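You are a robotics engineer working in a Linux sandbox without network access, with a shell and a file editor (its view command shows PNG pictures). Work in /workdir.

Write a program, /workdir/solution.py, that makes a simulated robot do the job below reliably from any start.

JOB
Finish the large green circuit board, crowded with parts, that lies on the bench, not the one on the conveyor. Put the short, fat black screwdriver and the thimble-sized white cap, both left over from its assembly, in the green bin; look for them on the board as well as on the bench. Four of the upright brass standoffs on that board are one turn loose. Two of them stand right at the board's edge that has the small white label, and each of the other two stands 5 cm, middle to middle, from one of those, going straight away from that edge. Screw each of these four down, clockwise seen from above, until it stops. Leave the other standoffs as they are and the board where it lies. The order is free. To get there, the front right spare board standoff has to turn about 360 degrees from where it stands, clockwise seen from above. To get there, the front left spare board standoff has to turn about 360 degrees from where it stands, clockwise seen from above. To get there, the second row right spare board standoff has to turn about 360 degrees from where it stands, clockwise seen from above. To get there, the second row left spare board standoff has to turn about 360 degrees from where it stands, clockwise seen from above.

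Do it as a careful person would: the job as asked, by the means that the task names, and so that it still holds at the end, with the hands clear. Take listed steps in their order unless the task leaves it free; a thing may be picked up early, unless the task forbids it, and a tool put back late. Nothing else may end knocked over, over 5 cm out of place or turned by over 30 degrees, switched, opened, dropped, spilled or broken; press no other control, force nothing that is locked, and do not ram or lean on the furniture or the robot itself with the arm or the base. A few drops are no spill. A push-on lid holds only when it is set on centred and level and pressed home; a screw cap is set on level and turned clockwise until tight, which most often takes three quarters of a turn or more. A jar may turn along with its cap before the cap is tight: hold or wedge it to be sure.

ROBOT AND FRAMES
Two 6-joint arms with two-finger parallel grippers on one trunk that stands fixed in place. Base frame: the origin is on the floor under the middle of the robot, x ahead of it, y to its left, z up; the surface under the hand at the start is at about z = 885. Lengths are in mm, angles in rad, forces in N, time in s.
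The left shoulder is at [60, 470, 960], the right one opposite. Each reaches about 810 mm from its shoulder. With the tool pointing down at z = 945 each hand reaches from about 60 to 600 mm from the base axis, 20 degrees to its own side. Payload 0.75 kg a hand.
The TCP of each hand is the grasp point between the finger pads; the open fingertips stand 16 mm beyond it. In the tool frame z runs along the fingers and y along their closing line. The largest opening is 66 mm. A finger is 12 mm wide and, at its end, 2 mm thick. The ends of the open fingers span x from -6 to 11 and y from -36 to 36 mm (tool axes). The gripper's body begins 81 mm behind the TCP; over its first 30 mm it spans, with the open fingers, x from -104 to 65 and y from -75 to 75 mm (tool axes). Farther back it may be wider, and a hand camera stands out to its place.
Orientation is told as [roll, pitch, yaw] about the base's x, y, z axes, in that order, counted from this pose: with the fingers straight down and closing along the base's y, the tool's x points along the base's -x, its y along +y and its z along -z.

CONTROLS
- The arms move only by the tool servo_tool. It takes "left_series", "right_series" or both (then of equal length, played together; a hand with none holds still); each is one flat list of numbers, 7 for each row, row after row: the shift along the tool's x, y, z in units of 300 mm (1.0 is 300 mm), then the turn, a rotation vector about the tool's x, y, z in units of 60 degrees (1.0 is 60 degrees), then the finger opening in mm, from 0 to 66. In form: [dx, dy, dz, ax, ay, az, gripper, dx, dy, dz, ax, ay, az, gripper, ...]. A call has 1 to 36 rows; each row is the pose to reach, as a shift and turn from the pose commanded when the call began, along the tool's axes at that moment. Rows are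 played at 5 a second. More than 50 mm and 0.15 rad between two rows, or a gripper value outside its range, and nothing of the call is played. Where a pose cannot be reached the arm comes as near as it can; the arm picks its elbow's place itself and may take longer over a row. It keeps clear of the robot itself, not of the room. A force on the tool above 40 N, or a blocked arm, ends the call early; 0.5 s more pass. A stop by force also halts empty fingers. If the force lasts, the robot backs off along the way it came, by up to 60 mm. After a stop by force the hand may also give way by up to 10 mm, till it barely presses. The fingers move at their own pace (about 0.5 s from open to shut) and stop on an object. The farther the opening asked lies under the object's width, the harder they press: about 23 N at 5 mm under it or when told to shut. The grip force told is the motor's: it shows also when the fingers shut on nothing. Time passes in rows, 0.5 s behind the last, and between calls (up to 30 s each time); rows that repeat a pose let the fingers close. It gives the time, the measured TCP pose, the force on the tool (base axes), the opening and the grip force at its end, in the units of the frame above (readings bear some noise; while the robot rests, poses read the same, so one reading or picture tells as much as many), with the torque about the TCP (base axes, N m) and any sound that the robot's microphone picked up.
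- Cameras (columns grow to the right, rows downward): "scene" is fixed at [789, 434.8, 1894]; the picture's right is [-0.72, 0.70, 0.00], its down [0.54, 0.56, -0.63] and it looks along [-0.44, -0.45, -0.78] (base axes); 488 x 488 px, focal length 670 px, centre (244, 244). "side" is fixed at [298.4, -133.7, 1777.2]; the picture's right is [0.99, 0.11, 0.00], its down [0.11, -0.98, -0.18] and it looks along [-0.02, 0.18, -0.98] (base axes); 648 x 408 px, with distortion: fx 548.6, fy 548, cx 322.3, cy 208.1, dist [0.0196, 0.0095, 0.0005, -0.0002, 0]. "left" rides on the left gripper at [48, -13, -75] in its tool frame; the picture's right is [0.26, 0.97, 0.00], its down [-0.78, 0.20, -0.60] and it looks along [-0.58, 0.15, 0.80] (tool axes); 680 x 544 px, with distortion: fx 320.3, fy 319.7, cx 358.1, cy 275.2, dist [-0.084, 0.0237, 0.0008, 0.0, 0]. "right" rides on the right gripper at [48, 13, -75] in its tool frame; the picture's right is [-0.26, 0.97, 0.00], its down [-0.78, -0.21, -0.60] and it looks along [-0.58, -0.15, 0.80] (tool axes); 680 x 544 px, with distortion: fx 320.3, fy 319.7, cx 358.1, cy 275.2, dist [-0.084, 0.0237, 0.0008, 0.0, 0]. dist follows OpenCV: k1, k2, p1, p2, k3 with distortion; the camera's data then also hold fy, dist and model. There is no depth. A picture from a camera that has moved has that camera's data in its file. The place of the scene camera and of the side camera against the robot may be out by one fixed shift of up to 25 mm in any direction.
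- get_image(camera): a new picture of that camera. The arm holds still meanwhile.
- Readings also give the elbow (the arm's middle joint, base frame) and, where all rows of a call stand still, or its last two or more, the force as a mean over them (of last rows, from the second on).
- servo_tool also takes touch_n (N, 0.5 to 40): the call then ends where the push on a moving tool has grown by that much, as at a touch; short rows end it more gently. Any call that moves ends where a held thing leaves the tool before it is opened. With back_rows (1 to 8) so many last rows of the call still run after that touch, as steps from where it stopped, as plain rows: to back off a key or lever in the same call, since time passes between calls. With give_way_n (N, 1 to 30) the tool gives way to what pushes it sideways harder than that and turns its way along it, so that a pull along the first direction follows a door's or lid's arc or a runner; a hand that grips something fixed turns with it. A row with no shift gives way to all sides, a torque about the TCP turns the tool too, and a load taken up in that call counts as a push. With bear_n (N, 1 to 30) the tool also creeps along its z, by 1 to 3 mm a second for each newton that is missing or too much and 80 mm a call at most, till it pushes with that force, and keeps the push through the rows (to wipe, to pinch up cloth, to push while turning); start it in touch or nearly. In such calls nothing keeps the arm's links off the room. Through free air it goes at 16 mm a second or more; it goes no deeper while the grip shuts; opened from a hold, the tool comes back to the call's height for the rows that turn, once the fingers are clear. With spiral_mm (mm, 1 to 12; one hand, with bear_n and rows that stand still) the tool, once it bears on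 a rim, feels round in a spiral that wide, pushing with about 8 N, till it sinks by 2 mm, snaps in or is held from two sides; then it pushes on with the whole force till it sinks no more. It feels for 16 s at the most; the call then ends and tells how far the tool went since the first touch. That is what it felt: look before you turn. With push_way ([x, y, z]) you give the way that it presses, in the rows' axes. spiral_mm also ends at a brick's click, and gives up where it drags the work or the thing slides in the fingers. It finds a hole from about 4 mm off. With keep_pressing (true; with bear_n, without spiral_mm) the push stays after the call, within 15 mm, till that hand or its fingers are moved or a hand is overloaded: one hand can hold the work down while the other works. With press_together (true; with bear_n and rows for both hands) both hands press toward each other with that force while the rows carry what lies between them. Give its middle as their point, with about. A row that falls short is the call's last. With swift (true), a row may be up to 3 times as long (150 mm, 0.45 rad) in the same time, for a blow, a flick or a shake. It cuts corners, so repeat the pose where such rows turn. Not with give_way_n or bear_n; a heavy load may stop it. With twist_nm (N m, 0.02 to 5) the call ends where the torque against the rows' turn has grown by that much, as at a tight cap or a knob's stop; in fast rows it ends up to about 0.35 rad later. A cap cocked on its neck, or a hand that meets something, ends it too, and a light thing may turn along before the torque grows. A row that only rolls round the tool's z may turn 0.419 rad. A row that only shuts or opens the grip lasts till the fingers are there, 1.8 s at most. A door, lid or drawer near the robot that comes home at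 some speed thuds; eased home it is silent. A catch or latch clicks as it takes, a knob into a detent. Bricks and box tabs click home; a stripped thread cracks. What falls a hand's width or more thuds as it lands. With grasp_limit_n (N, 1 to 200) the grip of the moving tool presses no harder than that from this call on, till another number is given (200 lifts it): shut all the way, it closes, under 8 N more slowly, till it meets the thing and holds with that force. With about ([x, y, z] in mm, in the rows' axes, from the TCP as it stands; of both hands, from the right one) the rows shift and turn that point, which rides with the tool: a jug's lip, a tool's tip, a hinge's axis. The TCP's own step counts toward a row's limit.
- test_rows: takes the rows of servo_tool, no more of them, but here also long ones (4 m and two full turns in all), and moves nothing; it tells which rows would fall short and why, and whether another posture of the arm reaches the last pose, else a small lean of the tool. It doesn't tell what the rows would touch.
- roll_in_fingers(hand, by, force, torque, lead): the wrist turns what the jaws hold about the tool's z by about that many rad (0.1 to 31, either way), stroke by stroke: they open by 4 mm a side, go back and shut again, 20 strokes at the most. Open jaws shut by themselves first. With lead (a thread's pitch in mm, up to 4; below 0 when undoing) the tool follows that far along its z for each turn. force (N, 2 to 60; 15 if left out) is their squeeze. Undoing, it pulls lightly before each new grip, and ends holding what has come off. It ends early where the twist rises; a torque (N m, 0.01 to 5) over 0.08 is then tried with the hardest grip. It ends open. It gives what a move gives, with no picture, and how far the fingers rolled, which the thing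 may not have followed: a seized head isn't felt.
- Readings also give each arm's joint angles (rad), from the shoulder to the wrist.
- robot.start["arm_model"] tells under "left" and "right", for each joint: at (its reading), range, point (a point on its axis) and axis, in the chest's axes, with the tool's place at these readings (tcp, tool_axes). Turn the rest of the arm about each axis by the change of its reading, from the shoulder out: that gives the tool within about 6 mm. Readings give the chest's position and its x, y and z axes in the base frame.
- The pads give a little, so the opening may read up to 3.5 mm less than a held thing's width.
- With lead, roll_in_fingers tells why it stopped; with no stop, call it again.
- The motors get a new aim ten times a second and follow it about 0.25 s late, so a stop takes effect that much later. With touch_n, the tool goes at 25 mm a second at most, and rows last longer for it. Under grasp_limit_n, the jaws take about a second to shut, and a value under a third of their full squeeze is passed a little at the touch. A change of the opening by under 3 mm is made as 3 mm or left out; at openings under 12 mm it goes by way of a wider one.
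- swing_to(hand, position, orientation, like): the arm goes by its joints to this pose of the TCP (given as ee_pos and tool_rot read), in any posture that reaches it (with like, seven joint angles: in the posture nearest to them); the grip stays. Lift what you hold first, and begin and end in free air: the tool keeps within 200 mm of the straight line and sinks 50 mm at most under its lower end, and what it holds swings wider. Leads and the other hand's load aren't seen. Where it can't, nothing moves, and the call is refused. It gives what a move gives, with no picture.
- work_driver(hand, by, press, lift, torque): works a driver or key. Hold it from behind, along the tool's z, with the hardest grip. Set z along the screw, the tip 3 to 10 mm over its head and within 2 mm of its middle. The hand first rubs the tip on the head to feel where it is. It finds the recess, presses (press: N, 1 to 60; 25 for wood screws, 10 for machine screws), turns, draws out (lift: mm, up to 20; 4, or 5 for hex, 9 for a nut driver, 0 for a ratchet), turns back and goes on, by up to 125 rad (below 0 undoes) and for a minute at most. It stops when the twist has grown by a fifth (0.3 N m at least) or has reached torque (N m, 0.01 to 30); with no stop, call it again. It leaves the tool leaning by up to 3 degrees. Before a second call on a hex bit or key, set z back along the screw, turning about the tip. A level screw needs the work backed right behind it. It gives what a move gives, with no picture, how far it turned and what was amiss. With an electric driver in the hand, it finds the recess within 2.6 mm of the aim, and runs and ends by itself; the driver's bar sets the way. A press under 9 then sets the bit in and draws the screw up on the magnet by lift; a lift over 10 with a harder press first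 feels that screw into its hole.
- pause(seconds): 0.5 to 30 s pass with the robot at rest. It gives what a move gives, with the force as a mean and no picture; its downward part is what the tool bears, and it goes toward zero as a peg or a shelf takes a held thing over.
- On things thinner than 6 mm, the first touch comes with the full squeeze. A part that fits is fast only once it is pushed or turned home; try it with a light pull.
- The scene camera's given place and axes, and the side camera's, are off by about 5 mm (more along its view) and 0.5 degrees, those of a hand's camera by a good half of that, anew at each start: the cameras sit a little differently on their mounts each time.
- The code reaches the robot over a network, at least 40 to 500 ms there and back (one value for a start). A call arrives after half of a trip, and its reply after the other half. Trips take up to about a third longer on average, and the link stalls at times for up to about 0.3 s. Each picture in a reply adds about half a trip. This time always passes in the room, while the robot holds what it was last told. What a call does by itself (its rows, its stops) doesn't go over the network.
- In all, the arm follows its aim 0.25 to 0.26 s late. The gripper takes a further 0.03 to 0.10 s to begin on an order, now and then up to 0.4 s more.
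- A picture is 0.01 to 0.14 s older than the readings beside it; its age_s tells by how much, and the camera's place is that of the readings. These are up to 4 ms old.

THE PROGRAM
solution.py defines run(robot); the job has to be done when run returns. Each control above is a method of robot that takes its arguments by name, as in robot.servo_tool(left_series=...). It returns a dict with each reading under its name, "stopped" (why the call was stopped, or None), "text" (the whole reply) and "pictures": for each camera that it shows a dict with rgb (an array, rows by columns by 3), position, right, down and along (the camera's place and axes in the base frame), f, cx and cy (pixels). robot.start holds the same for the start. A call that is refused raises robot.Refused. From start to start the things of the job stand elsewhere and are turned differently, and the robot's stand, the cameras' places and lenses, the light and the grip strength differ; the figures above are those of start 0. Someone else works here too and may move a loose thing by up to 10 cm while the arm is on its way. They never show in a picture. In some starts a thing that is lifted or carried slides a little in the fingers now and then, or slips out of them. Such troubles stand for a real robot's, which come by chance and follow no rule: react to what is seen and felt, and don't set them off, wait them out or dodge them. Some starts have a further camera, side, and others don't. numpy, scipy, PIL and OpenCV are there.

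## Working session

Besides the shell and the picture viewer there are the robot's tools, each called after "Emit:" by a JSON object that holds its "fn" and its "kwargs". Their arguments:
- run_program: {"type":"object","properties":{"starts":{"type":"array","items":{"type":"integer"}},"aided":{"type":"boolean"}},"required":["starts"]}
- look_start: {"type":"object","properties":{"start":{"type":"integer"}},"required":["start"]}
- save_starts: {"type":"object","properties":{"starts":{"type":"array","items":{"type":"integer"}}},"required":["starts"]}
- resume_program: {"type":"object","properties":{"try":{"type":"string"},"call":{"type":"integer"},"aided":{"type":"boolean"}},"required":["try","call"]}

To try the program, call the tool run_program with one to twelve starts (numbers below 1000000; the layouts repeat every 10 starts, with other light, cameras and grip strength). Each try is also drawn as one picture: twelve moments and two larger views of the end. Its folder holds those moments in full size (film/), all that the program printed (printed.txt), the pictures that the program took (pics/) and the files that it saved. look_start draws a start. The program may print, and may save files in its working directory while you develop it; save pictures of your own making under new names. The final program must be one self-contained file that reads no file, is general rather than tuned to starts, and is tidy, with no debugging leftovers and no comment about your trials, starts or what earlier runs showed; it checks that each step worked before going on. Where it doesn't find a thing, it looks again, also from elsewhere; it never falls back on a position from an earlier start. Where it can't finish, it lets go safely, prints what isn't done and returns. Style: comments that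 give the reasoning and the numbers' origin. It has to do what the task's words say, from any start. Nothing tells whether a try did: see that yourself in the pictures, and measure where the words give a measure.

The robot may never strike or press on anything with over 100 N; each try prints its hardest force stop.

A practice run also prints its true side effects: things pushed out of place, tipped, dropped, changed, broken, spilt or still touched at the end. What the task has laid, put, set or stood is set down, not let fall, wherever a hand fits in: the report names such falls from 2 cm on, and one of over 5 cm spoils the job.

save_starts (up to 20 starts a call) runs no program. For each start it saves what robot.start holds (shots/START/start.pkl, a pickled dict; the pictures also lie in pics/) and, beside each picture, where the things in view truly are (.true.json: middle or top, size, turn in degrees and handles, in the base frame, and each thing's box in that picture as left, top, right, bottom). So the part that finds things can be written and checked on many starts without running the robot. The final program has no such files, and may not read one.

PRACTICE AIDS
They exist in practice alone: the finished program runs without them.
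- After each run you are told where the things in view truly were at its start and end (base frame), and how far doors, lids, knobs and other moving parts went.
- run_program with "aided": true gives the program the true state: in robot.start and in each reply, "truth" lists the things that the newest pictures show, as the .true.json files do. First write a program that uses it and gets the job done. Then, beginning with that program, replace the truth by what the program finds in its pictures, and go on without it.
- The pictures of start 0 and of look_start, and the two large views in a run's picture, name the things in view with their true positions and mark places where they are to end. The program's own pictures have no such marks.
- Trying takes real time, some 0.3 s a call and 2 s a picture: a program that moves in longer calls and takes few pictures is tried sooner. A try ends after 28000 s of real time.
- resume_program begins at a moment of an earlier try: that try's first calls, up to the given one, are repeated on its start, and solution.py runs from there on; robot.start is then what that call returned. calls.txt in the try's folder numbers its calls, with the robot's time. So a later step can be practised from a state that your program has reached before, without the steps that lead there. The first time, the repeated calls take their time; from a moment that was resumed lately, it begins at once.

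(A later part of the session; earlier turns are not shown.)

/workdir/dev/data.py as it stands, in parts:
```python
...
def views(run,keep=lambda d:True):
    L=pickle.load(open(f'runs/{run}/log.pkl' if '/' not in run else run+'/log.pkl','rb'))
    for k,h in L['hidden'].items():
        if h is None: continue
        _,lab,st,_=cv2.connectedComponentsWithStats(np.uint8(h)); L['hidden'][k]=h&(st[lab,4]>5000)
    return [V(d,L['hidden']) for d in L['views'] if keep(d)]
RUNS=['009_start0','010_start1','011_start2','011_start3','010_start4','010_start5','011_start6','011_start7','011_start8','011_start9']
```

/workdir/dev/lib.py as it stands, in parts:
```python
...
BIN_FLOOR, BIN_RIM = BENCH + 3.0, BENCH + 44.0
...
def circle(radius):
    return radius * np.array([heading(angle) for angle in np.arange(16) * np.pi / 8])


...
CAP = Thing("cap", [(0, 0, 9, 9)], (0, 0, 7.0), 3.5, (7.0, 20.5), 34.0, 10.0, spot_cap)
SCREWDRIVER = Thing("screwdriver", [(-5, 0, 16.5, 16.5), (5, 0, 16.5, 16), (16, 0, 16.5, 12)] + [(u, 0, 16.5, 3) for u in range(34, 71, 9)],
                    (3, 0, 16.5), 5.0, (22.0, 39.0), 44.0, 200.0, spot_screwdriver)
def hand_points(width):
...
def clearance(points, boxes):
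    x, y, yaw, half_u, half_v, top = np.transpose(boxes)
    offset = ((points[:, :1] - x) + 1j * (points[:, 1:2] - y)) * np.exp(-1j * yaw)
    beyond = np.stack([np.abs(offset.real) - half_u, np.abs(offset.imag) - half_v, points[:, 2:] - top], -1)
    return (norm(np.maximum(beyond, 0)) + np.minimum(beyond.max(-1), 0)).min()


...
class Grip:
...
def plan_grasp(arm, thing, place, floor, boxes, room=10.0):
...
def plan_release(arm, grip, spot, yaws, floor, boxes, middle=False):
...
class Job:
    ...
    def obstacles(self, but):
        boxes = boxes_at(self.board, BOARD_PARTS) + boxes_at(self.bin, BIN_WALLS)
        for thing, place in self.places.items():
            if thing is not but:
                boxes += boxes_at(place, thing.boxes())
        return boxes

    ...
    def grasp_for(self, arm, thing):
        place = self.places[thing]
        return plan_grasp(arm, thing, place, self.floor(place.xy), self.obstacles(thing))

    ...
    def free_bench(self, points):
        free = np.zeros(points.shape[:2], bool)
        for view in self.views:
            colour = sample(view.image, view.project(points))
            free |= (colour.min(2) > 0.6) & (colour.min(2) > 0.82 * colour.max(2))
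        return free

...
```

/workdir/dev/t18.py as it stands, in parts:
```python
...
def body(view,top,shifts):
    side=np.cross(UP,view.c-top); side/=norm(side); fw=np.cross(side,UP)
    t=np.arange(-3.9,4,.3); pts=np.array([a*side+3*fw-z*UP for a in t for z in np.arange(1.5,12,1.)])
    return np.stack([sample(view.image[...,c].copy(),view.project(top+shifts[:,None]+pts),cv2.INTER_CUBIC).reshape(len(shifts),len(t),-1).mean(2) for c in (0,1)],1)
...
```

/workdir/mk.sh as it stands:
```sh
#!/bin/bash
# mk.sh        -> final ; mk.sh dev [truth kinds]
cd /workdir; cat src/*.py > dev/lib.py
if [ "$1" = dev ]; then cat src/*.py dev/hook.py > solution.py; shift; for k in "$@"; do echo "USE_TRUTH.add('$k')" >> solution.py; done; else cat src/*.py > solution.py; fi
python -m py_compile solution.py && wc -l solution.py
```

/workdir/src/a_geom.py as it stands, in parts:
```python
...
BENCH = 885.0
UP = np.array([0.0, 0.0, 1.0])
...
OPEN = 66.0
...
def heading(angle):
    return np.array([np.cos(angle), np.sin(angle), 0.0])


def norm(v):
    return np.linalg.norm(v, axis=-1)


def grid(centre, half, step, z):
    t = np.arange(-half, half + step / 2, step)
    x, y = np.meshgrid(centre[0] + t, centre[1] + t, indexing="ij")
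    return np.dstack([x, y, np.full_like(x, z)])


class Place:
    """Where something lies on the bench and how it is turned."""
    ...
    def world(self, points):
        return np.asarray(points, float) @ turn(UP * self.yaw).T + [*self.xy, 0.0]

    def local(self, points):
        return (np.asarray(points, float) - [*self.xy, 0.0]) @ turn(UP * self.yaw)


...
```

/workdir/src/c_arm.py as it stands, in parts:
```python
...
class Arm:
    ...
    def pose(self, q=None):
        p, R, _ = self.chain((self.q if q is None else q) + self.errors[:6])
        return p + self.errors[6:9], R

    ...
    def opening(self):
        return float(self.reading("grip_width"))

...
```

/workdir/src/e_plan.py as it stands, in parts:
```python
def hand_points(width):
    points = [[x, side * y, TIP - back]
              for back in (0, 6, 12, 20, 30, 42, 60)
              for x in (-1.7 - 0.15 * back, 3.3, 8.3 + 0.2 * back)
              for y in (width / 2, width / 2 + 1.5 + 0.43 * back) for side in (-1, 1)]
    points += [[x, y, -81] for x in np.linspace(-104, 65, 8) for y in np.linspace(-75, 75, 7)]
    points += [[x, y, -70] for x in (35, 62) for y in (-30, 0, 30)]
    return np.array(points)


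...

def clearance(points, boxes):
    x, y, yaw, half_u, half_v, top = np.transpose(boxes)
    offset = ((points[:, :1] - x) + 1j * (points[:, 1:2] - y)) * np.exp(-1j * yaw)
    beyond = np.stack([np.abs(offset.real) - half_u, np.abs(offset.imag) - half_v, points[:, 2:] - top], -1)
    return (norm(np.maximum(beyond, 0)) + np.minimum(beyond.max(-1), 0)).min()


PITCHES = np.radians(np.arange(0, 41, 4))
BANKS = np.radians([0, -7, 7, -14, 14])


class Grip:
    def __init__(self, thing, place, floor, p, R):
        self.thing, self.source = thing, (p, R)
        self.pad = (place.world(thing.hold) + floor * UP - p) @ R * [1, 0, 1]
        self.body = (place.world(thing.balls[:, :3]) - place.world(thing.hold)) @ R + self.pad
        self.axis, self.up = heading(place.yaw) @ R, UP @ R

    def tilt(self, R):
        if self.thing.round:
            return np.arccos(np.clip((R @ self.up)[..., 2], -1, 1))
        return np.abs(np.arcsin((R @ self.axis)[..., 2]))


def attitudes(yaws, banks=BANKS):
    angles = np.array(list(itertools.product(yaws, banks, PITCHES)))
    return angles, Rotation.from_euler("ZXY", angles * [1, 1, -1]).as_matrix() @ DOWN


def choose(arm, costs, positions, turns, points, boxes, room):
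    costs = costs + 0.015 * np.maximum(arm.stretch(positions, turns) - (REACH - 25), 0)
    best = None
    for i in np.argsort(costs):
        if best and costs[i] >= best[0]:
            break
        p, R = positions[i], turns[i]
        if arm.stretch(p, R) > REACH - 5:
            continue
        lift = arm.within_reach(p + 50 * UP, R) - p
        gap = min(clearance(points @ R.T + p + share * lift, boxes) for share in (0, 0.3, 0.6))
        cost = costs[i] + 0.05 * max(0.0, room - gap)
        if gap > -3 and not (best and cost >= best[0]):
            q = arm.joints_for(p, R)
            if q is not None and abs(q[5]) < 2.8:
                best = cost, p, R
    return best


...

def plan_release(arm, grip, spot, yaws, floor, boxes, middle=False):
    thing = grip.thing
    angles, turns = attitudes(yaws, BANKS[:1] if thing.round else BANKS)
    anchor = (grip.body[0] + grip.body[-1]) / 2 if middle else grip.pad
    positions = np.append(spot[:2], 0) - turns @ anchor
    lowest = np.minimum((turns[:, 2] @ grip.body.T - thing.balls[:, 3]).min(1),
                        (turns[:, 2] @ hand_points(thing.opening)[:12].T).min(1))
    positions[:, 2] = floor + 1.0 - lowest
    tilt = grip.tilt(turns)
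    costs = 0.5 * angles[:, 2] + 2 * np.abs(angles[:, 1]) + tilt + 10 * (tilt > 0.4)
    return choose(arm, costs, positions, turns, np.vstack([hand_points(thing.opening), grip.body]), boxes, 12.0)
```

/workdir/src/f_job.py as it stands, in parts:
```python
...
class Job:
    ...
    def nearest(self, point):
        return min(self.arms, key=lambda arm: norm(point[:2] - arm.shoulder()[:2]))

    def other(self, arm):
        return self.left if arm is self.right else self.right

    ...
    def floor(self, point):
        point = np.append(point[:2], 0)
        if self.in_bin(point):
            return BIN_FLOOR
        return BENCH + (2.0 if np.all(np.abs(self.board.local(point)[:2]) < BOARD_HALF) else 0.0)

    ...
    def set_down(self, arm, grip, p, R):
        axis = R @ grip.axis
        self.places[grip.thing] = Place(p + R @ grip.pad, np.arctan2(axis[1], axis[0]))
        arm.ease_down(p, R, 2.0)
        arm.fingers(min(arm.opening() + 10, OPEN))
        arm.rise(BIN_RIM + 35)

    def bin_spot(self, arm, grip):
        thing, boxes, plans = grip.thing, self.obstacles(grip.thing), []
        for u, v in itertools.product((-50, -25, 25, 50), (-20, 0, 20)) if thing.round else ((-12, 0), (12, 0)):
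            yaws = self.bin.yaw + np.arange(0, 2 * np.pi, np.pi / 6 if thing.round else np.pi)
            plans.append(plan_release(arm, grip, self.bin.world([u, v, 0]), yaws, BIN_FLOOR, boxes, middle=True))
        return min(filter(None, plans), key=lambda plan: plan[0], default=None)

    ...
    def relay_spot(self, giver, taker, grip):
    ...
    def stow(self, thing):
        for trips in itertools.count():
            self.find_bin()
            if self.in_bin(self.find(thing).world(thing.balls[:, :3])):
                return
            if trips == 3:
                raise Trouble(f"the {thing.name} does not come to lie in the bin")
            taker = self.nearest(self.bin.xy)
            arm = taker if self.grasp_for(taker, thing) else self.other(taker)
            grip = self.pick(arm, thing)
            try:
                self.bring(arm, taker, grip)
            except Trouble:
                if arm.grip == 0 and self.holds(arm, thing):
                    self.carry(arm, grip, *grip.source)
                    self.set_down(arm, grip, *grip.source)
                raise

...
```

```bash
cd /workdir && cat runs/012_start21/printed.txt | cut -c1-260; echo; cat dev/data.py dev/ev.py dev/fallen.txt; ls runs/012_start21
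```

```text
cal [9, 6, 4, 2, 7] [ 6.3 -8.7  2.8]; cal [6, 7, 6, 7, 6] [-4.4 -9.8 -0.9]; front right 1440.0 0.98; second row right 1440.0 0.90; front left 1440.0 0.99; second row left 1440.0 0.63 0.80 0.87;    none bin 255 ['look', 'look_at']
   none screwdriver 258 ['look', 'look_at']
   ease pick left 270 [ 0.5 -0.9 -0.1] pitch 0
   relay ('0.00', array([290.1, -16.1, 914. ]))
   ease set_down left 277 [ 0.6  0.2 -0.1] pitch 0
   moved driver [281 -23 901] by 194 tilt 0
   ease pick right 299 [ 0.2  0.1 -0.4] pitch 0
   bin_spot ('0.22', array([20.8,  0. ]), 'pitch 0 tilt 0')
   moved driver [ 376 -187  959] by 198 tilt 1
   ease set_down right 307 [ 0.2  0.5 -0.7] pitch 0
   moved driver [ 376 -185  904] by 55 tilt 0
   ease pick right 331 [-1.1  0.1 -0.9] pitch 20
   bin_spot ('0.73', array([-23.2,  -0. ]), 'pitch 20 tilt 0')
   moved st cap [ 375 -206  952] by 228 tilt 0
   ease set_down right 339 [ 0.3 -0.2 -0.2] pitch 20
   moved st cap [ 339 -202  897] by 66 tilt 90
   moved ss bin [ 376 -177  907] by 3 tilt 0
   none cap 347 ['look', 'look_at']
   none cap 349 ['look', 'look_at']
   none cap 349 ['look', 'look_at']
   none cap 352 ['look', 'look_at']
   none cap 354 ['look', 'look_at']
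   none cap 357 ['sweep', 'look_at']
   none cap 359 ['sweep', 'look_at']
   none cap 361 ['sweep', 'look_at']
   none cap 363 ['sweep', 'look_at']
   none cap 365 ['sweep', 'look_at']
   none cap 368 ['sweep', 'look_at']
   none cap 370 ['sweep', 'look_at']
   none cap 372 ['sweep', 'look_at']
   none cap 374 ['sweep', 'look_at']
   none cap 376 ['sweep', 'look_at']
   none cap 379 ['sweep', 'look_at']
   none cap 381 ['sweep', 'look_at']
   none cap 383 ['sweep', 'look_at']
   none cap 385 ['sweep', 'look_at']
   none cap 387 ['sweep', 'look_at']
   none cap 390 ['sweep', 'look_at']
   none cap 392 ['sweep', 'look_at']
   none cap 394 ['sweep', 'look_at']
   none cap 396 ['sweep', 'look_at']
   none cap 398 ['sweep', 'look_at']
   TROUBLE the cap was not found
   none cap 403 ['look', 'look_at']
   none cap 405 ['look', 'look_at']
   none cap 405 ['look', 'look_at']
   none cap 407 ['sweep', 'look_at']
   none cap 409 ['sweep', 'look_at']
   none cap 411 ['sweep', 'look_at']
   none cap 413 ['sweep', 'look_at']
   none cap 415 ['sweep', 'look_at']
   none cap 418 ['sweep', 'look_at']
   none cap 420 ['sweep', 'look_at']
   none cap 422 ['sweep', 'look_at']
   none cap 424 ['sweep', 'look_at']
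   none cap 426 ['sweep', 'look_at']
   none cap 429 ['sweep', 'look_at']
   none cap 431 ['sweep', 'look_at']
   none cap 433 ['sweep', 'look_at']
   none cap 435 ['sweep', 'look_at']
   none cap 437 ['sweep', 'look_at']
   none cap 440 ['sweep', 'look_at']
   none cap 442 ['sweep', 'look_at']
   none cap 444 ['sweep', 'look_at']
   none cap 446 ['sweep', 'look_at']
   none cap 448 ['sweep', 'look_at']
   TROUBLE the cap was not found
All four standoffs are tight; the screwdriver and the cap are in the bin.
cpu 48

import pickle,glob,json,numpy as np
def frames(pattern='runs/004_start*'):
    for d in sorted(glob.glob(pattern)):
        for tag,cam,rep in pickle.load(open(d+'/log.pkl','rb')):
            if tag=='start' or cam not in('left','right'): continue
            yield d.split('start')[-1],tag,cam,rep['pictures'][cam],rep['state'],tmap(rep['truth'])
def tmap(tr): return {t['name'].replace(' spare board standoff',''):t for t in tr if 'centre' in t}
def starts(r=range(20)):
    for s in r:
        d=pickle.load(open(f'shots/{s}/start.pkl','rb')); th=[]
        for f in glob.glob(f'shots/{s}/pics/*.true.json'): th+=json.load(open(f))['things']
        for cam in ('left','right'): yield str(s),'start',cam,d['pictures'][cam],d,tmap(th)
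BOARD_AT={0:(430,100),1:(380,150),2:(430,100),3:(380,50),4:(430,150),5:(380,150),6:(380,100),7:(430,100),8:(430,50),9:(380,50)}
import lib,cv2
class V(lib.View):
    def __init__(s,d,hidden):
        lib.View.__init__(s,d['pic']); s.__dict__.update({k:v for k,v in d.items() if k!='pic'})
        class A: pass
        s.arm=A(); s.arm.hidden=hidden[d['side']]; s.arm.side=d['side']
        s.board=d['board'] and lib.Place(*d['board']); s.bin=d['bin'] and lib.Place(*d['bin'])
def views(run,keep=lambda d:True):
    L=pickle.load(open(f'runs/{run}/log.pkl' if '/' not in run else run+'/log.pkl','rb'))
    for k,h in L['hidden'].items():
        if h is None: continue
        _,lab,st,_=cv2.connectedComponentsWithStats(np.uint8(h)); L['hidden'][k]=h&(st[lab,4]>5000)
    return [V(d,L['hidden']) for d in L['views'] if keep(d)]
RUNS=['009_start0','010_start1','011_start2','011_start3','010_start4','010_start5','011_start6','011_start7','011_start8','011_start9']
import sys,time; sys.path.insert(0,'dev')
from data import *; from lib import *
import lib
from multiprocessing import Pool
cv2.setNumThreads(1)
kind=(sys.argv+[0])[1]; runs=sys.argv[2:] or RUNS
KIND=kind; kind='cap' if kind=='fallen_cap' else kind
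def scene(v):
    j=Job.__new__(Job); j.board=v.board; j.bin=v.bin; j.places={}; j.arms=[type('A',(),dict(shoulder=lambda s,y=y:np.array([60,y,960.])))() for y in(470,-470)]
    if j.bin is None and 'bin' in v.T and v.n>100: j.bin=Place(*v.T['bin'][:2])
    return j
def one(run):
    out=[]
    for v in views(run,lambda d:'sight_standoff' not in d['why'] and (kind=='bin' or 'to_bin' not in d['why'])):
        t0=time.process_time(); f=getattr(lib,'spot_'+KIND)(v,scene(v)); dt=time.process_time()-t0
        T=v.T.get(kind); vis=False; d=a=None
        if T:
            px=v.project(np.append(T[0],T[2])); vis=bool(15<px[0]<665 and 15<px[1]<530 and not v.arm.hidden[int(px[1]),int(px[0])])
        if f and T:
            d=norm(f.xy-T[0]); a=np.degrees(f.yaw-T[1]); a=0 if kind=='cap' else (a+180)%360-180
        out.append(dict(run=run,n=v.n,why=v.why[-2][:5],vis=vis,s=f and f.score,d=d,a=a,dt=dt,xy=f and f.xy,dist=T and norm(np.append(T[0],T[2])-v.c),T=T))
    return out
if __name__=='__main__':
    res=sum(Pool(8).map(one,runs),[]); pickle.dump(res,open('/tmp/ev_%s.pkl'%kind,'wb'))
    np.set_printoptions(precision=2,suppress=True,linewidth=200)
    print('time',np.mean([r['dt'] for r in res]),max(r['dt'] for r in res))
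    good=[r for r in res if r['d'] is not None and r['d']<8 and abs(r['a'])<12]
    for w in sorted({r['why'] for r in res}):
        g=[r for r in good if r['why']==w]
        if g: print(w,'good',len(g),'of vis',sum(r['vis'] for r in res if r['why']==w),'score',np.percentile([r['s'] for r in g],[0,10,50]),'d',np.percentile([r['d'] for r in g],[50,90,100]),'a',np.percentile([abs(r['a']) for r in g],[50,90,100]))
    bad=[r for r in res if r['s'] and not any(r is g for g in good)]
    print('bad',len(bad)); 
    for r in sorted(bad,key=lambda r:-r['s'])[:14]: print('  ',r['run'],r['n'],r['why'],'vis' if r['vis'] else '-','s %.2f'%r['s'],r['d'] and 'd %.0f a %.0f'%(r['d'],r['a']),r['xy'].round())
    print('missed',[(r['run'][-1],r['n'],r['why'],int(r['dist'])) for r in res if r['vis'] and not r['s']][:40])
def spot_fallen_cap(view, scene):
    patch = wide_patch(view, 1.0, BENCH + 9)
    light = np.uint8(np.clip(150 * patch.low, 0, 255))
    ratio = (light + 1.0) / (cv2.medianBlur(light, 41) + 1.0)
    pale = patch.grey & (patch.low > 0.38) & patch.seen
    green = patch.colour[..., 1] > 1.12 * patch.colour[..., ::2].max(2)
    odd = np.float32(pale & ((ratio < 0.86) | (ratio > 1.1)))
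    filled = cv2.morphologyEx(odd, cv2.MORPH_CLOSE, disc(4)) * pale
    plain = (pale & (odd == 0) & (patch.low > 0.65)) | green
    score = patch.around(filled, 0, 10) * patch.around(plain & patch.seen, 16, 22) ** 2 * scene.reachable(patch.points)
    return best_of(Place(point, 0.0, score[tuple(np.int32(np.round(point - patch.points[0, 0]))[:2])]) for point in patch.peaks(score, 0.2, 10, 1))


calls.txt
film
film.png
log.pkl
pics
printed.txt
solution.py
```

View /workdir/runs/012_start21/film.png

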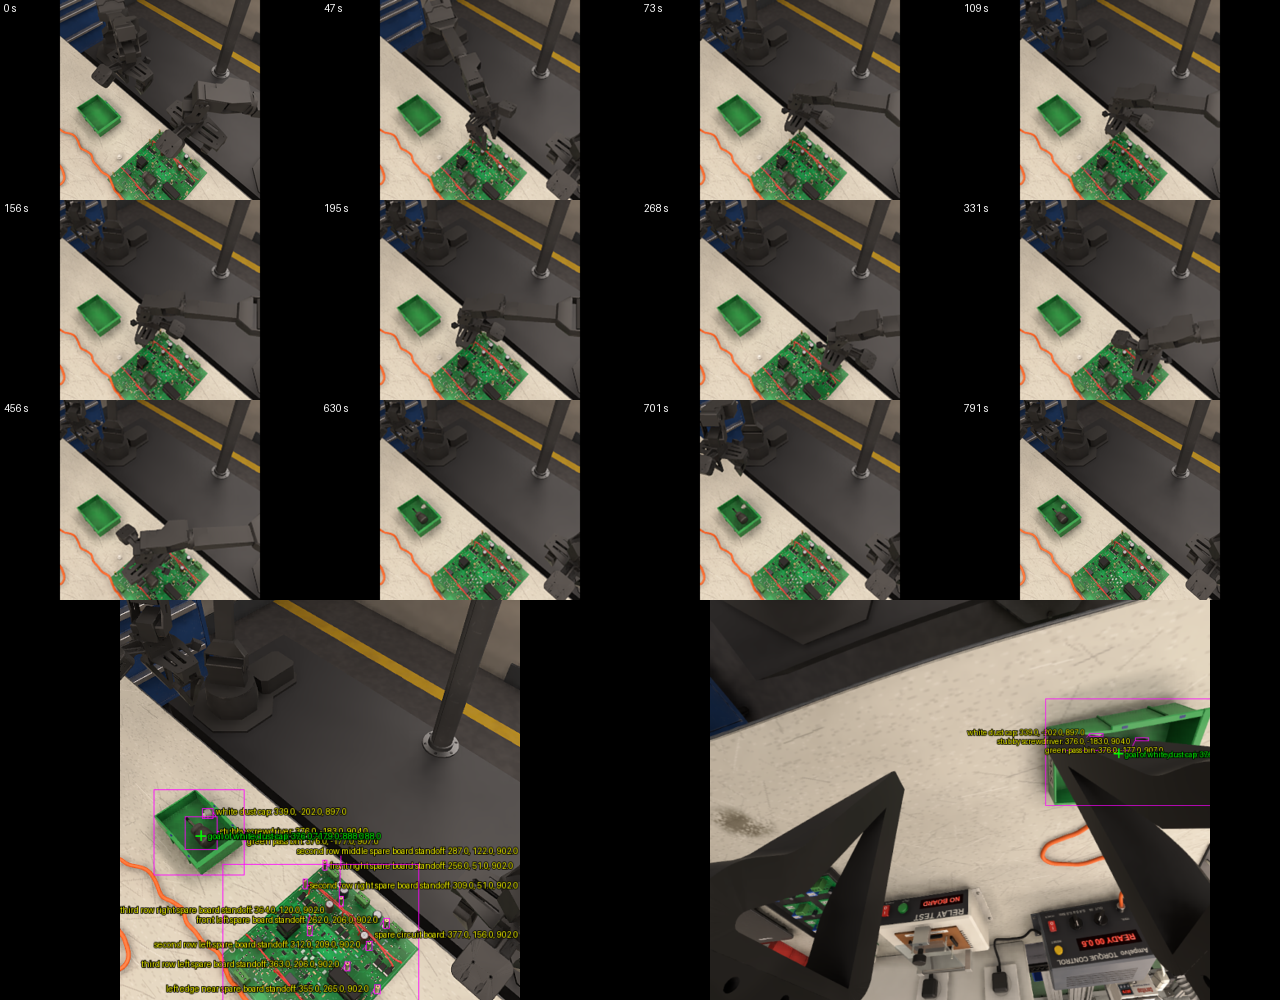

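```bash
cd /workdir && cat > dev/w1.py <<'E'
import sys; sys.path.insert(0,'dev')
from data import *; from lib import *
import pickle
np.set_printoptions(precision=1,suppress=True,linewidth=200)
class R: 
    start=pickle.load(open('shots/1/start.pkl','rb'))
job=Job(R)
vs=views('012_start21',lambda d:300<d['n']<345)
for v in vs: print(v.n,v.why[-3:],{k:(t[0],round(np.degrees(t[1])),round(t[2]),t[3]) for k,t in v.T.items()}, v.bin and (v.bin.xy,np.degrees(v.bin.yaw)))
v=vs[-1]; job.board=v.board; job.bin=v.bin
job.places[SCREWDRIVER]=Place(*v.T['screwdriver'][:2])
print('sd local',job.bin.local(job.places[SCREWDRIVER].world([[0,0,0],[73,0,0]])))
job.places[CAP]=Place(vs[-2].T['cap'][0])
arm=job.right; arm.errors[6:9]=[-4.4,-9.8,-0.9]
c,p,Rm=job.grasp_for(arm,CAP); grip=Grip(CAP,job.places[CAP],BENCH,p,Rm); print(c,p,np.degrees(np.arccos(-Rm[2,2])))
boxes=job.obstacles(CAP)
for u,w in itertools.product((-50,-25,25,50),(-20,0,20)):
    pl=plan_release(arm,grip,job.bin.world([u,w,0]),job.bin.yaw+np.arange(0,2*np.pi,np.pi/6),BIN_FLOOR,boxes,middle=True)
    print(u,w,pl and (round(pl[0],2),job.bin.local(pl[1]),np.degrees(np.arccos(-pl[2][2,2])).round(),round(clearance(hand_points(34)@pl[2].T+pl[1],boxes),1)))
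E
./mk.sh dev; python dev/w1.py
```

```text
1218 solution.py
303 ['attempt', 'stow', 'bring'] {'cap': (array([429.2,  -0.4]), 172, 894, 0), 'screwdriver': (array([ 376.3, -169.2]), -92, 959, 1), 'bin': (array([ 375.3, -188.2]), 87, 907, 0)} (array([ 377.5, -189.7]), np.float64(87.0))
313 ['search', 'look', 'look_at'] {'cap': (array([429.2,  -0.4]), 172, 894, 0), 'screwdriver': (array([ 376.3, -167.2]), -92, 904, 0), 'bin': (array([ 375.3, -188.2]), 87, 907, 0)} (array([ 377.5, -189.7]), np.float64(87.0))
315 ['search', 'look', 'look_at'] {'cap': (array([429.2,  -0.4]), 172, 894, 0), 'screwdriver': (array([ 376.3, -167.2]), -92, 904, 0), 'bin': (array([ 375.3, -188.2]), 87, 907, 0)} (array([ 377.5, -189.7]), np.float64(87.0))
317 ['search', 'look', 'look_at'] {'cap': (array([429.2,  -0.4]), 172, 894, 0), 'screwdriver': (array([ 376.3, -167.2]), -92, 904, 0), 'bin': (array([ 375.3, -188.2]), 87, 907, 0)} (array([ 377.5, -189.7]), np.float64(87.0))
320 ['search', 'look', 'look_at'] {'cap': (array([429.2,  -0.4]), 172, 894, 0), 'screwdriver': (array([ 376.3, -167.2]), -92, 904, 0), 'bin': (array([ 375.3, -188.2]), 87, 907, 0)} (array([ 377.5, -189.7]), np.float64(87.0))
324 ['attempt', 'stow', 'pick'] {'cap': (array([429.2,  -0.4]), 172, 894, 0), 'screwdriver': (array([ 376.3, -167.2]), -92, 904, 0), 'bin': (array([ 375.3, -188.2]), 87, 907, 0)} (array([ 377.5, -189.7]), np.float64(87.0))
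335 ['attempt', 'stow', 'bring'] {'cap': (array([ 374.2, -214.2]), 34, 952, 0), 'screwdriver': (array([ 376.3, -167.2]), -92, 904, 0), 'bin': (array([ 375.3, -188.2]), 87, 907, 0)} (array([ 377.5, -189.7]), np.float64(87.0))
sd local [[ 22.4   2.4   0. ]
 [-50.6   1.4   0. ]]
0.3536298241875894 [428.2  -1.4 905.3] 20.000000000000032
-50 -20 (np.float64(0.81), array([-49.3, -18.8, 909.3]), np.float64(20.0), np.float64(-0.8))
-50 0 (np.float64(0.8), array([-48.7,  -0. , 909.3]), np.float64(20.0), np.float64(7.4))
-50 20 (np.float64(0.86), array([-49.3,  21.2, 909.3]), np.float64(20.0), np.float64(-1.8))
-25 -20 (np.float64(0.75), array([-25. , -19.8, 909.4]), np.float64(12.0), np.float64(2.0))
-25 0 (np.float64(0.7), array([-23.7,   0. , 909.3]), np.float64(20.0), np.float64(3.1))
-25 20 (np.float64(0.84), array([-25. ,  21.3, 909.3]), np.float64(20.0), np.float64(-1.4))
25 -20 (np.float64(0.79), array([ 25. , -20.6, 909.4]), np.float64(16.0), np.float64(0.5))
25 0 None
25 20 None
50 -20 (np.float64(1.04), array([ 51.6, -20.9, 909.3]), np.float64(4.0), np.float64(-2.6))
50 0 (np.float64(0.79), array([ 50.6,   0. , 909.4]), np.float64(16.0), np.float64(0.3))
50 20 (np.float64(1.04), array([ 51.6,  20.9, 909.3]), np.float64(4.0), np.float64(-2.6))
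```

```bash
cd /workdir && cat > dev/w2.py <<'E'
import sys,pickle,numpy as np
np.set_printoptions(precision=1,suppress=True,linewidth=220)
for run in sys.argv[1:]:
    L=pickle.load(open(f'runs/{run}/log.pkl','rb')); last=None; out=[]
    for v in L['views']:
        b=v['truth'].get('spare circuit board')
        if not b: continue
        now=np.array([*b['centre'][:2],b['yaw']])
        if last is None: first=now
        if last is not None and np.abs(now-last).max()>0.4: out.append(f"{v['n']}{v['why'][-2][:3]}:{np.round(now-first,1).tolist()}".replace(' ',''))
        last=now
    print(run,*out)
E
python dev/w2.py 012_start20 012_start21 012_start22 012_start26 011_start2 011_start3 011_start6 011_start7 011_start8 011_start9
```

```text
012_start20 69str:[-1.0,1.0,0.0] 79str:[-1.0,0.0,0.0] 126str:[-2.0,0.0,-1.0] 131str:[-1.0,0.0,0.0] 178str:[-2.0,1.0,-1.0] 229str:[0.0,0.0,-1.0] 244str:[0.0,1.0,-1.0] 278sto:[0.0,-4.0,-1.0]
012_start21 69str:[-1.0,1.0,0.0] 74str:[-1.0,2.0,0.0] 127str:[-1.0,4.0,-1.0] 179str:[-2.0,5.0,-1.0] 235str:[-3.0,6.0,-1.0]
012_start22 69str:[-1.0,0.0,0.0] 74str:[0.0,1.0,0.0] 144str:[-3.0,0.0,-2.0] 154str:[-2.0,1.0,-1.0] 203str:[-2.0,1.0,-2.0] 208str:[-3.0,1.0,-1.0] 254str:[-2.0,1.0,-1.0] 288sto:[-3.0,0.0,-1.0]
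012_start26 68str:[-1.0,0.0,0.0] 73str:[0.0,0.0,0.0] 127str:[0.0,1.0,0.0] 137str:[0.0,2.0,0.0] 186str:[0.0,2.0,-1.0] 239str:[1.0,2.0,-1.0] 244str:[2.0,2.0,-1.0] 256str:[1.0,2.0,-1.0]
011_start2 74scr:[1.0,1.0,0.0] 136scr:[0.0,1.0,-1.0] 194scr:[-1.0,2.0,-1.0] 245scr:[0.0,1.0,-1.0] 303sto:[0.0,-1.0,-1.0]
011_start3 78scr:[-1.0,0.0,0.0] 136scr:[-1.0,2.0,-1.0] 241scr:[0.0,2.0,-1.0] 299sto:[0.0,3.0,-1.0]
011_start6 71scr:[-1.0,1.0,0.0] 130scr:[-1.0,2.0,0.0] 179scr:[0.0,2.0,0.0] 233scr:[1.0,2.0,0.0] 289sto:[3.0,2.0,0.0]
011_start7 138scr:[-2.0,0.0,0.0] 190scr:[-2.0,1.0,-1.0] 300sto:[-2.0,-2.0,-1.0]
011_start8 127scr:[0.0,1.0,0.0] 185scr:[0.0,3.0,-1.0] 254scr:[1.0,2.0,-1.0]
011_start9 72scr:[0.0,-1.0,0.0] 125scr:[-1.0,0.0,0.0] 184scr:[-2.0,1.0,0.0] 236scr:[-1.0,0.0,-1.0] 290sto:[-1.0,1.0,-1.0]
```

```bash
cd /workdir && python - <<'E'
import re
p='src/e_plan.py'; s=open(p).read()
s=s.replace('''    points += [[x, y, -70] for x in (35, 62) for y in (-30, 0, 30)]
    return np.array(points)
''','''    points += [[x, y, -70] for x in (35, 62) for y in (-30, 0, 30)]
    return np.array(points)
''')
s=s.replace('''def clearance(points, boxes):''','''def clearances(points, boxes):''')
s=s.replace('''    return (norm(np.maximum(beyond, 0)) + np.minimum(beyond.max(-1), 0)).min()''','''    return (norm(np.maximum(beyond, 0)) + np.minimum(beyond.max(-1), 0)).min(1)''')
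s=s.replace('''def choose(arm, costs, positions, turns, points, boxes, room):''','''def choose(arm, costs, positions, turns, points, boxes, room, radii=0.0):''')
s=s.replace('''        gap = min(clearance(points @ R.T + p + share * lift, boxes) for share in (0, 0.3, 0.6))''','''        gap = min((clearances(points @ R.T + p + share * lift, boxes) - radii).min() for share in (0, 0.3, 0.6))''')
i=s.index('def plan_release'); 
s=s[:i]+'''def plan_release(arm, grip, spot, yaws, floor, boxes):
    thing, hand = grip.thing, hand_points(grip.width + RELEASE)
    angles, turns = attitudes(yaws, BANKS[:1] if thing.round else BANKS)
    positions = np.append(spot[:2], 0) - turns @ grip.middle
    lowest = np.minimum((turns[:, 2] @ grip.body.T - thing.balls[:, 3]).min(1), (turns[:, 2] @ hand[:12].T).min(1))
    positions[:, 2] = floor + 1.0 - lowest
    tilt = grip.tilt(turns)
    costs = 0.5 * angles[:, 2] + 2 * np.abs(angles[:, 1]) + tilt + 10 * (tilt > 0.4)
    radii = np.r_[np.zeros(len(hand)), thing.balls[:, 3]]
    return choose(arm, costs, positions, turns, np.vstack([hand, grip.body]), boxes, 12.0, radii)
'''
s=s.replace('''    def __init__(self, thing, place, floor, p, R):
        self.thing, self.source = thing, (p, R)
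''','''    def __init__(self, thing, place, floor, p, R, width):
        self.thing, self.source, self.width = thing, (p, R), width
''')
s=s.replace('''        self.axis, self.up = heading(place.yaw) @ R, UP @ R
''','''        self.axis, self.up = heading(place.yaw) @ R, UP @ R
        self.middle = (self.body[0] + self.body[-1] + (thing.balls[-1, 3] - thing.balls[0, 3]) * self.axis) / 2
''')
s=s.replace('''BANKS = np.radians([0, -7, 7, -14, 14])
''','''BANKS = np.radians([0, -7, 7, -14, 14])
RELEASE = 10.0
''')
open(p,'w').write(s)
E
grep -n "plan_release\|Grip(\|opening() + 10" src/*.py; grep -h "pick\|set_down" runs/012_*/printed.txt | head -30; python - <<'E'
import pickle
for r in ('012_start20','012_start21','012_start22','012_start26'):
    L=pickle.load(open(f'/workdir/runs/{r}/log.pkl','rb'))
    print(r,[(v['n'],v['grip']) for v in L['views'] if 'bring' in v['why']])
E
```

```text
src/e_plan.py:80:def plan_release(arm, grip, spot, yaws, floor, boxes):
src/f_job.py:239:        return Grip(thing, place, self.floor(place.xy), *arm.pose())
src/f_job.py:252:        arm.fingers(min(arm.opening() + 10, OPEN))
src/f_job.py:259:            plans.append(plan_release(arm, grip, self.bin.world([u, v, 0]), yaws, BIN_FLOOR, boxes, middle=True))
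src/f_job.py:282:                plan = plan_release(giver, grip, spot, [yaw], BENCH, boxes)
src/f_job.py:331:                arm.fingers(min(arm.opening() + 10, OPEN))
   ease pick right 274 [-0.6  0.9  5.1] pitch 42
   ease set_down right 281 [ 0.7  0.4 -0.7] pitch 32
   ERR cap 296 ['stow', 'pick'] [-0.2 -6.1] 0 score 0.83
   ease pick right 304 [-0.6  0.2 -0.3] pitch 16
   ease set_down right 312 [-0.2  0.2  0.2] pitch 8
   ease pick left 270 [ 0.5 -0.9 -0.1] pitch 0
   ease set_down left 277 [ 0.6  0.2 -0.1] pitch 0
   ease pick right 299 [ 0.2  0.1 -0.4] pitch 0
   ease set_down right 307 [ 0.2  0.5 -0.7] pitch 0
   ease pick right 331 [-1.1  0.1 -0.9] pitch 20
   ease set_down right 339 [ 0.3 -0.2 -0.2] pitch 20
   ease pick right 284 [0.5 2.4 6.1] pitch 42
   ease set_down right 291 [-0.7 -0.3  0.4] pitch 32
   ease pick right 314 [0.4 1.  0.4] pitch 16
   ease set_down right 322 [ 0.2  0.5 -0. ] pitch 8
   ease pick right 290 [1.  0.1 0.7] pitch 40
   ease set_down right 298 [-0.4  0.3  0.7] pitch 24
   ease pick right 321 [0.4 0.6 1.2] pitch 12
   ease set_down right 329 [1.1 0.3 1.3] pitch 12
012_start20 [(278, 35.3), (308, 17.1)]
012_start21 [(303, 34.7), (335, 17.0)]
012_start22 [(288, 35.1), (318, 17.0)]
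012_start26 [(294, 34.3), (325, 17.2)]
```

```bash
cd /workdir && python - <<'E'
p='src/e_plan.py'; s=open(p).read()
s=s.replace('''    def tilt(self, R):''','''    def laid(self, p, R):
        axis = R @ self.axis
        return Place(p + R @ self.pad - self.thing.hold[0] * axis, np.arctan2(axis[1], axis[0]))

    def tilt(self, R):''')
open(p,'w').write(s)
p='src/f_job.py'; s=open(p).read()
s=s.replace("*arm.pose())\n\n    def carry","*arm.pose(), arm.opening())\n\n    def carry")
s=s.replace('''        axis = R @ grip.axis
        self.places[grip.thing] = Place(p + R @ grip.pad, np.arctan2(axis[1], axis[0]))
''','''        self.places[grip.thing] = grip.laid(p, R)
''')
s=s.replace("arm.opening() + 10, OPEN","arm.opening() + RELEASE, OPEN")
s=s.replace('''        for u, v in itertools.product((-50, -25, 25, 50), (-20, 0, 20)) if thing.round else ((-12, 0), (12, 0)):
            yaws = self.bin.yaw + np.arange(0, 2 * np.pi, np.pi / 6 if thing.round else np.pi)
            plans.append(plan_release(arm, grip, self.bin.world([u, v, 0]), yaws, BIN_FLOOR, boxes, middle=True))
''','''        for u, v in itertools.product(range(-52, 53, 8), range(-24, 25, 12)) if thing.round else ((-17, 0), (17, 0)):
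            yaws = self.bin.yaw + np.arange(0, 2 * np.pi, np.pi / 6 if thing.round else np.pi)
            plans.append(plan_release(arm, grip, self.bin.world([u, v, 0]), yaws, BIN_FLOOR, boxes))
''')
s=s.replace('''                axis = R @ grip.axis
                place = Place(spot, np.arctan2(axis[1], axis[0]))
''','''                place = grip.laid(p, R)
''')
s=s.replace('''            arm = taker if self.grasp_for(taker, thing) else self.other(taker)
''','''            direct, helped = ((self.grasp_for(arm, thing) or [np.inf])[0] for arm in (taker, self.other(taker)))
            arm = self.other(taker) if helped + 0.7 < direct else taker
''')
open(p,'w').write(s)
E
./mk.sh dev; cat > dev/w3.py <<'E'
import sys,time; sys.path.insert(0,'dev')
from data import *; from lib import *
import pickle
from multiprocessing import Pool
cv2.setNumThreads(1)
np.set_printoptions(precision=0,suppress=True,linewidth=200)
pitch=lambda R:np.degrees(np.arccos(-R[2,2]))
def one(run):
    class R: start=pickle.load(open(f'shots/{run[-1]}/start.pkl','rb'))
    job=Job(R); out=run[-1]+': '
    vs=views(run,lambda d:'sight_standoff' not in d['why'] and 'bring' not in d['why'] and 'pick' not in d['why'])
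    v=[v for v in vs if len(v.T)==3 and v.n>100][0]; job.board=v.board; job.bin=Place(*v.T['bin'][:2]); job.views=[w for w in vs if w.n<=v.n+8]
    job.places={SCREWDRIVER:Place(*v.T['screwdriver'][:2]),CAP:Place(v.T['cap'][0])}
    taker=job.nearest(job.bin.xy)
    for thing in (SCREWDRIVER,CAP):
      for trip in range(3):
        t0=time.process_time()
        d,h=((job.grasp_for(a,thing) or [np.inf])[0] for a in (taker,job.other(taker)))
        arm=job.other(taker) if h+.7<d else taker
        c,p,Rm=job.grasp_for(arm,thing); pl=job.places[thing]
        grip=Grip(thing,pl,job.floor(pl.xy),p,Rm,17. if thing.round else 35.)
        plan=job.bin_spot(arm,grip) if arm is taker else job.relay_spot(arm,taker,grip)
        job.places[thing]=grip.laid(*plan[1:])
        out+='\n   %s d%.2f h%.2f %s p%.0f -> c%.2f %s p%.0f t%.0f %.1fs'%(thing.name[:3],d,h,arm.side,pitch(Rm),plan[0],job.bin.local([*job.places[thing].xy,0])[:2] if arm is taker else plan[1][:2],pitch(plan[2]),np.degrees(grip.tilt(plan[2])),time.process_time()-t0)
        if arm is taker:
            out+=' gap %.1f'%clearances(hand_points(grip.width+RELEASE)@plan[2].T+plan[1],job.obstacles(thing)).min(); break
    return out
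if __name__=='__main__': print(*Pool(2).map(one,RUNS),sep='\n')
E
python dev/w3.py
```

```text
1222 solution.py
0: 
   scr dinf h0.72 left p7 -> c2.46 [319. -32.] p12 t12 2.1s
   scr d0.54 h0.76 right p0 -> c0.24 [43. -0.] p0 t0 0.1s gap 7.3
   cap d0.28 h1.12 right p16 -> c0.19 [-52.   0.] p16 t0 7.4s gap 10.9
1: 
   scr dinf h0.45 left p0 -> c0.11 [269. -28.] p4 t4 5.0s
   scr d0.01 h0.08 right p0 -> c0.24 [ 9. -0.] p0 t0 0.0s gap 7.3
   cap d0.35 h0.44 right p20 -> c0.44 [51. -0.] p0 t20 8.8s gap 10.2
2: 
   scr d1.90 h0.63 left p8 -> c2.46 [304. -61.] p16 t8 1.2s
   scr d0.63 h0.77 right p0 -> c0.24 [9. 0.] p0 t0 0.1s gap 7.3
   cap d0.35 hinf right p20 -> c0.44 [51.  0.] p0 t20 7.9s gap 10.2
3: 
   scr d0.98 h0.52 right p32 -> c0.63 [42. -0.] p20 t12 0.1s gap 7.1
   cap d0.07 hinf right p0 -> c0.00 [-52.  -0.] p0 t0 5.9s gap 12.2
4: 
   scr dinf h0.43 left p0 -> c0.25 [327. -15.] p8 t8 3.2s
   scr d0.02 h0.15 right p0 -> c0.24 [-9.  0.] p0 t0 0.0s gap 7.3
   cap d0.59 h0.45 right p32 -> c0.81 [-51.  -0.] p12 t20 5.7s gap 4.8
5: 
   scr dinf h0.47 left p0 -> c0.83 [265.  29.] p0 t0 6.6s
   scr d0.07 h0.04 right p4 -> c0.28 [43. -0.] p4 t0 0.0s gap 7.1
   cap d0.50 h0.36 right p28 -> c0.33 [-52.   0.] p24 t4 6.6s gap 10.9
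6: 
   scr d1.21 h0.43 left p0 -> c0.43 [258. -74.] p16 t16 3.6s
   scr d0.01 h0.29 right p0 -> c0.24 [-43.  -0.] p0 t0 0.0s gap 7.3
   cap d0.19 h0.68 right p8 -> c0.12 [52. -0.] p8 t0 6.8s gap 11.4
7: 
   scr dinf h0.48 left p0 -> c0.52 [318. -64.] p16 t16 3.1s
   scr d0.05 h0.32 right p0 -> c0.24 [43.  0.] p0 t0 0.0s gap 7.3
   cap d0.42 h1.05 right p24 -> c0.26 [-52.  -0.] p24 t0 7.9s gap 10.9
8: 
   scr d1.09 h0.77 right p36 -> c0.68 [-42.  -0.] p24 t12 0.1s gap 6.8
   cap d0.00 hinf right p0 -> c0.09 [52. -0.] p0 t0 5.8s gap 10.3
9: 
   scr d0.91 h0.50 right p28 -> c0.56 [8. 0.] p20 t8 0.1s gap 7.1
   cap d0.01 h1.11 right p0 -> c0.09 [52.  0.] p0 t0 6.1s gap 10.3
```

```bash
cd /workdir && cat > dev/w4.py <<'E'
import sys,time; sys.path.insert(0,'dev')
from data import *; from lib import *
import pickle
from multiprocessing import Pool
cv2.setNumThreads(1)
np.set_printoptions(precision=0,suppress=True,linewidth=200)
pitch=lambda R:np.degrees(np.arccos(-R[2,2]))
def one(run):
    class R: start=pickle.load(open(f'shots/{run[-1]}/start.pkl','rb'))
    job=Job(R)
    vs=views(run,lambda d:'sight_standoff' not in d['why'] and 'bring' not in d['why'] and 'pick' not in d['why'])
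    v=[v for v in vs if len(v.T)==3 and v.n>100][0]; job.board=v.board; job.bin=Place(*v.T['bin'][:2]); job.views=[w for w in vs if w.n<=v.n+8]
    job.places={SCREWDRIVER:Place(*v.T['screwdriver'][:2]),CAP:Place(v.T['cap'][0])}
    thing=SCREWDRIVER; arm=job.left
    c,p,Rm=job.grasp_for(arm,thing); pl=job.places[thing]
    grip=Grip(thing,pl,job.floor(pl.xy),p,Rm,35.)
    plan=job.relay_spot(arm,job.right,grip); laid=grip.laid(*plan[1:])
    pts=grid([400,0],300,2.0,BENCH); free=job.free_bench(pts)
    im=np.uint8(np.dstack([free*200]*3))
    def px(q): return np.int32((np.asarray(q)[...,:2]-pts[0,0,:2])/2)[...,::-1]
    for x,y,yaw,hu,hv,top in job.obstacles(thing):
        cv2.polylines(im,[px(Place([x,y],yaw).world([[-hu,-hv,0],[hu,-hv,0],[hu,hv,0],[-hu,hv,0]]))],True,(0,200,0))
    for u,_,_,r in thing.balls: cv2.circle(im,tuple(map(int,px(laid.world([u,0,0])))),int(r/2),(0,0,255))
    take=plan_grasp(job.right,thing,laid,BENCH,job.obstacles(thing),25.)
    print(run,'%.2f take %.2f p%.0f'%(plan[0],take[0],pitch(take[2])),laid.xy,np.degrees(laid.yaw).round(),'p%.0f'%pitch(plan[2]),len(job.views))
    return im[:230,40:260]
if __name__=='__main__':
    ims=Pool(2).map(one,[RUNS[i] for i in (0,2,5,7,8,3)]); cv2.imwrite('v/a.png',cv2.resize(np.vstack([np.hstack(ims[:3]),np.hstack(ims[3:])]),None,fx=1.6,fy=1.6,interpolation=0))
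E
python dev/w4.py
```

```text
(no output)
```

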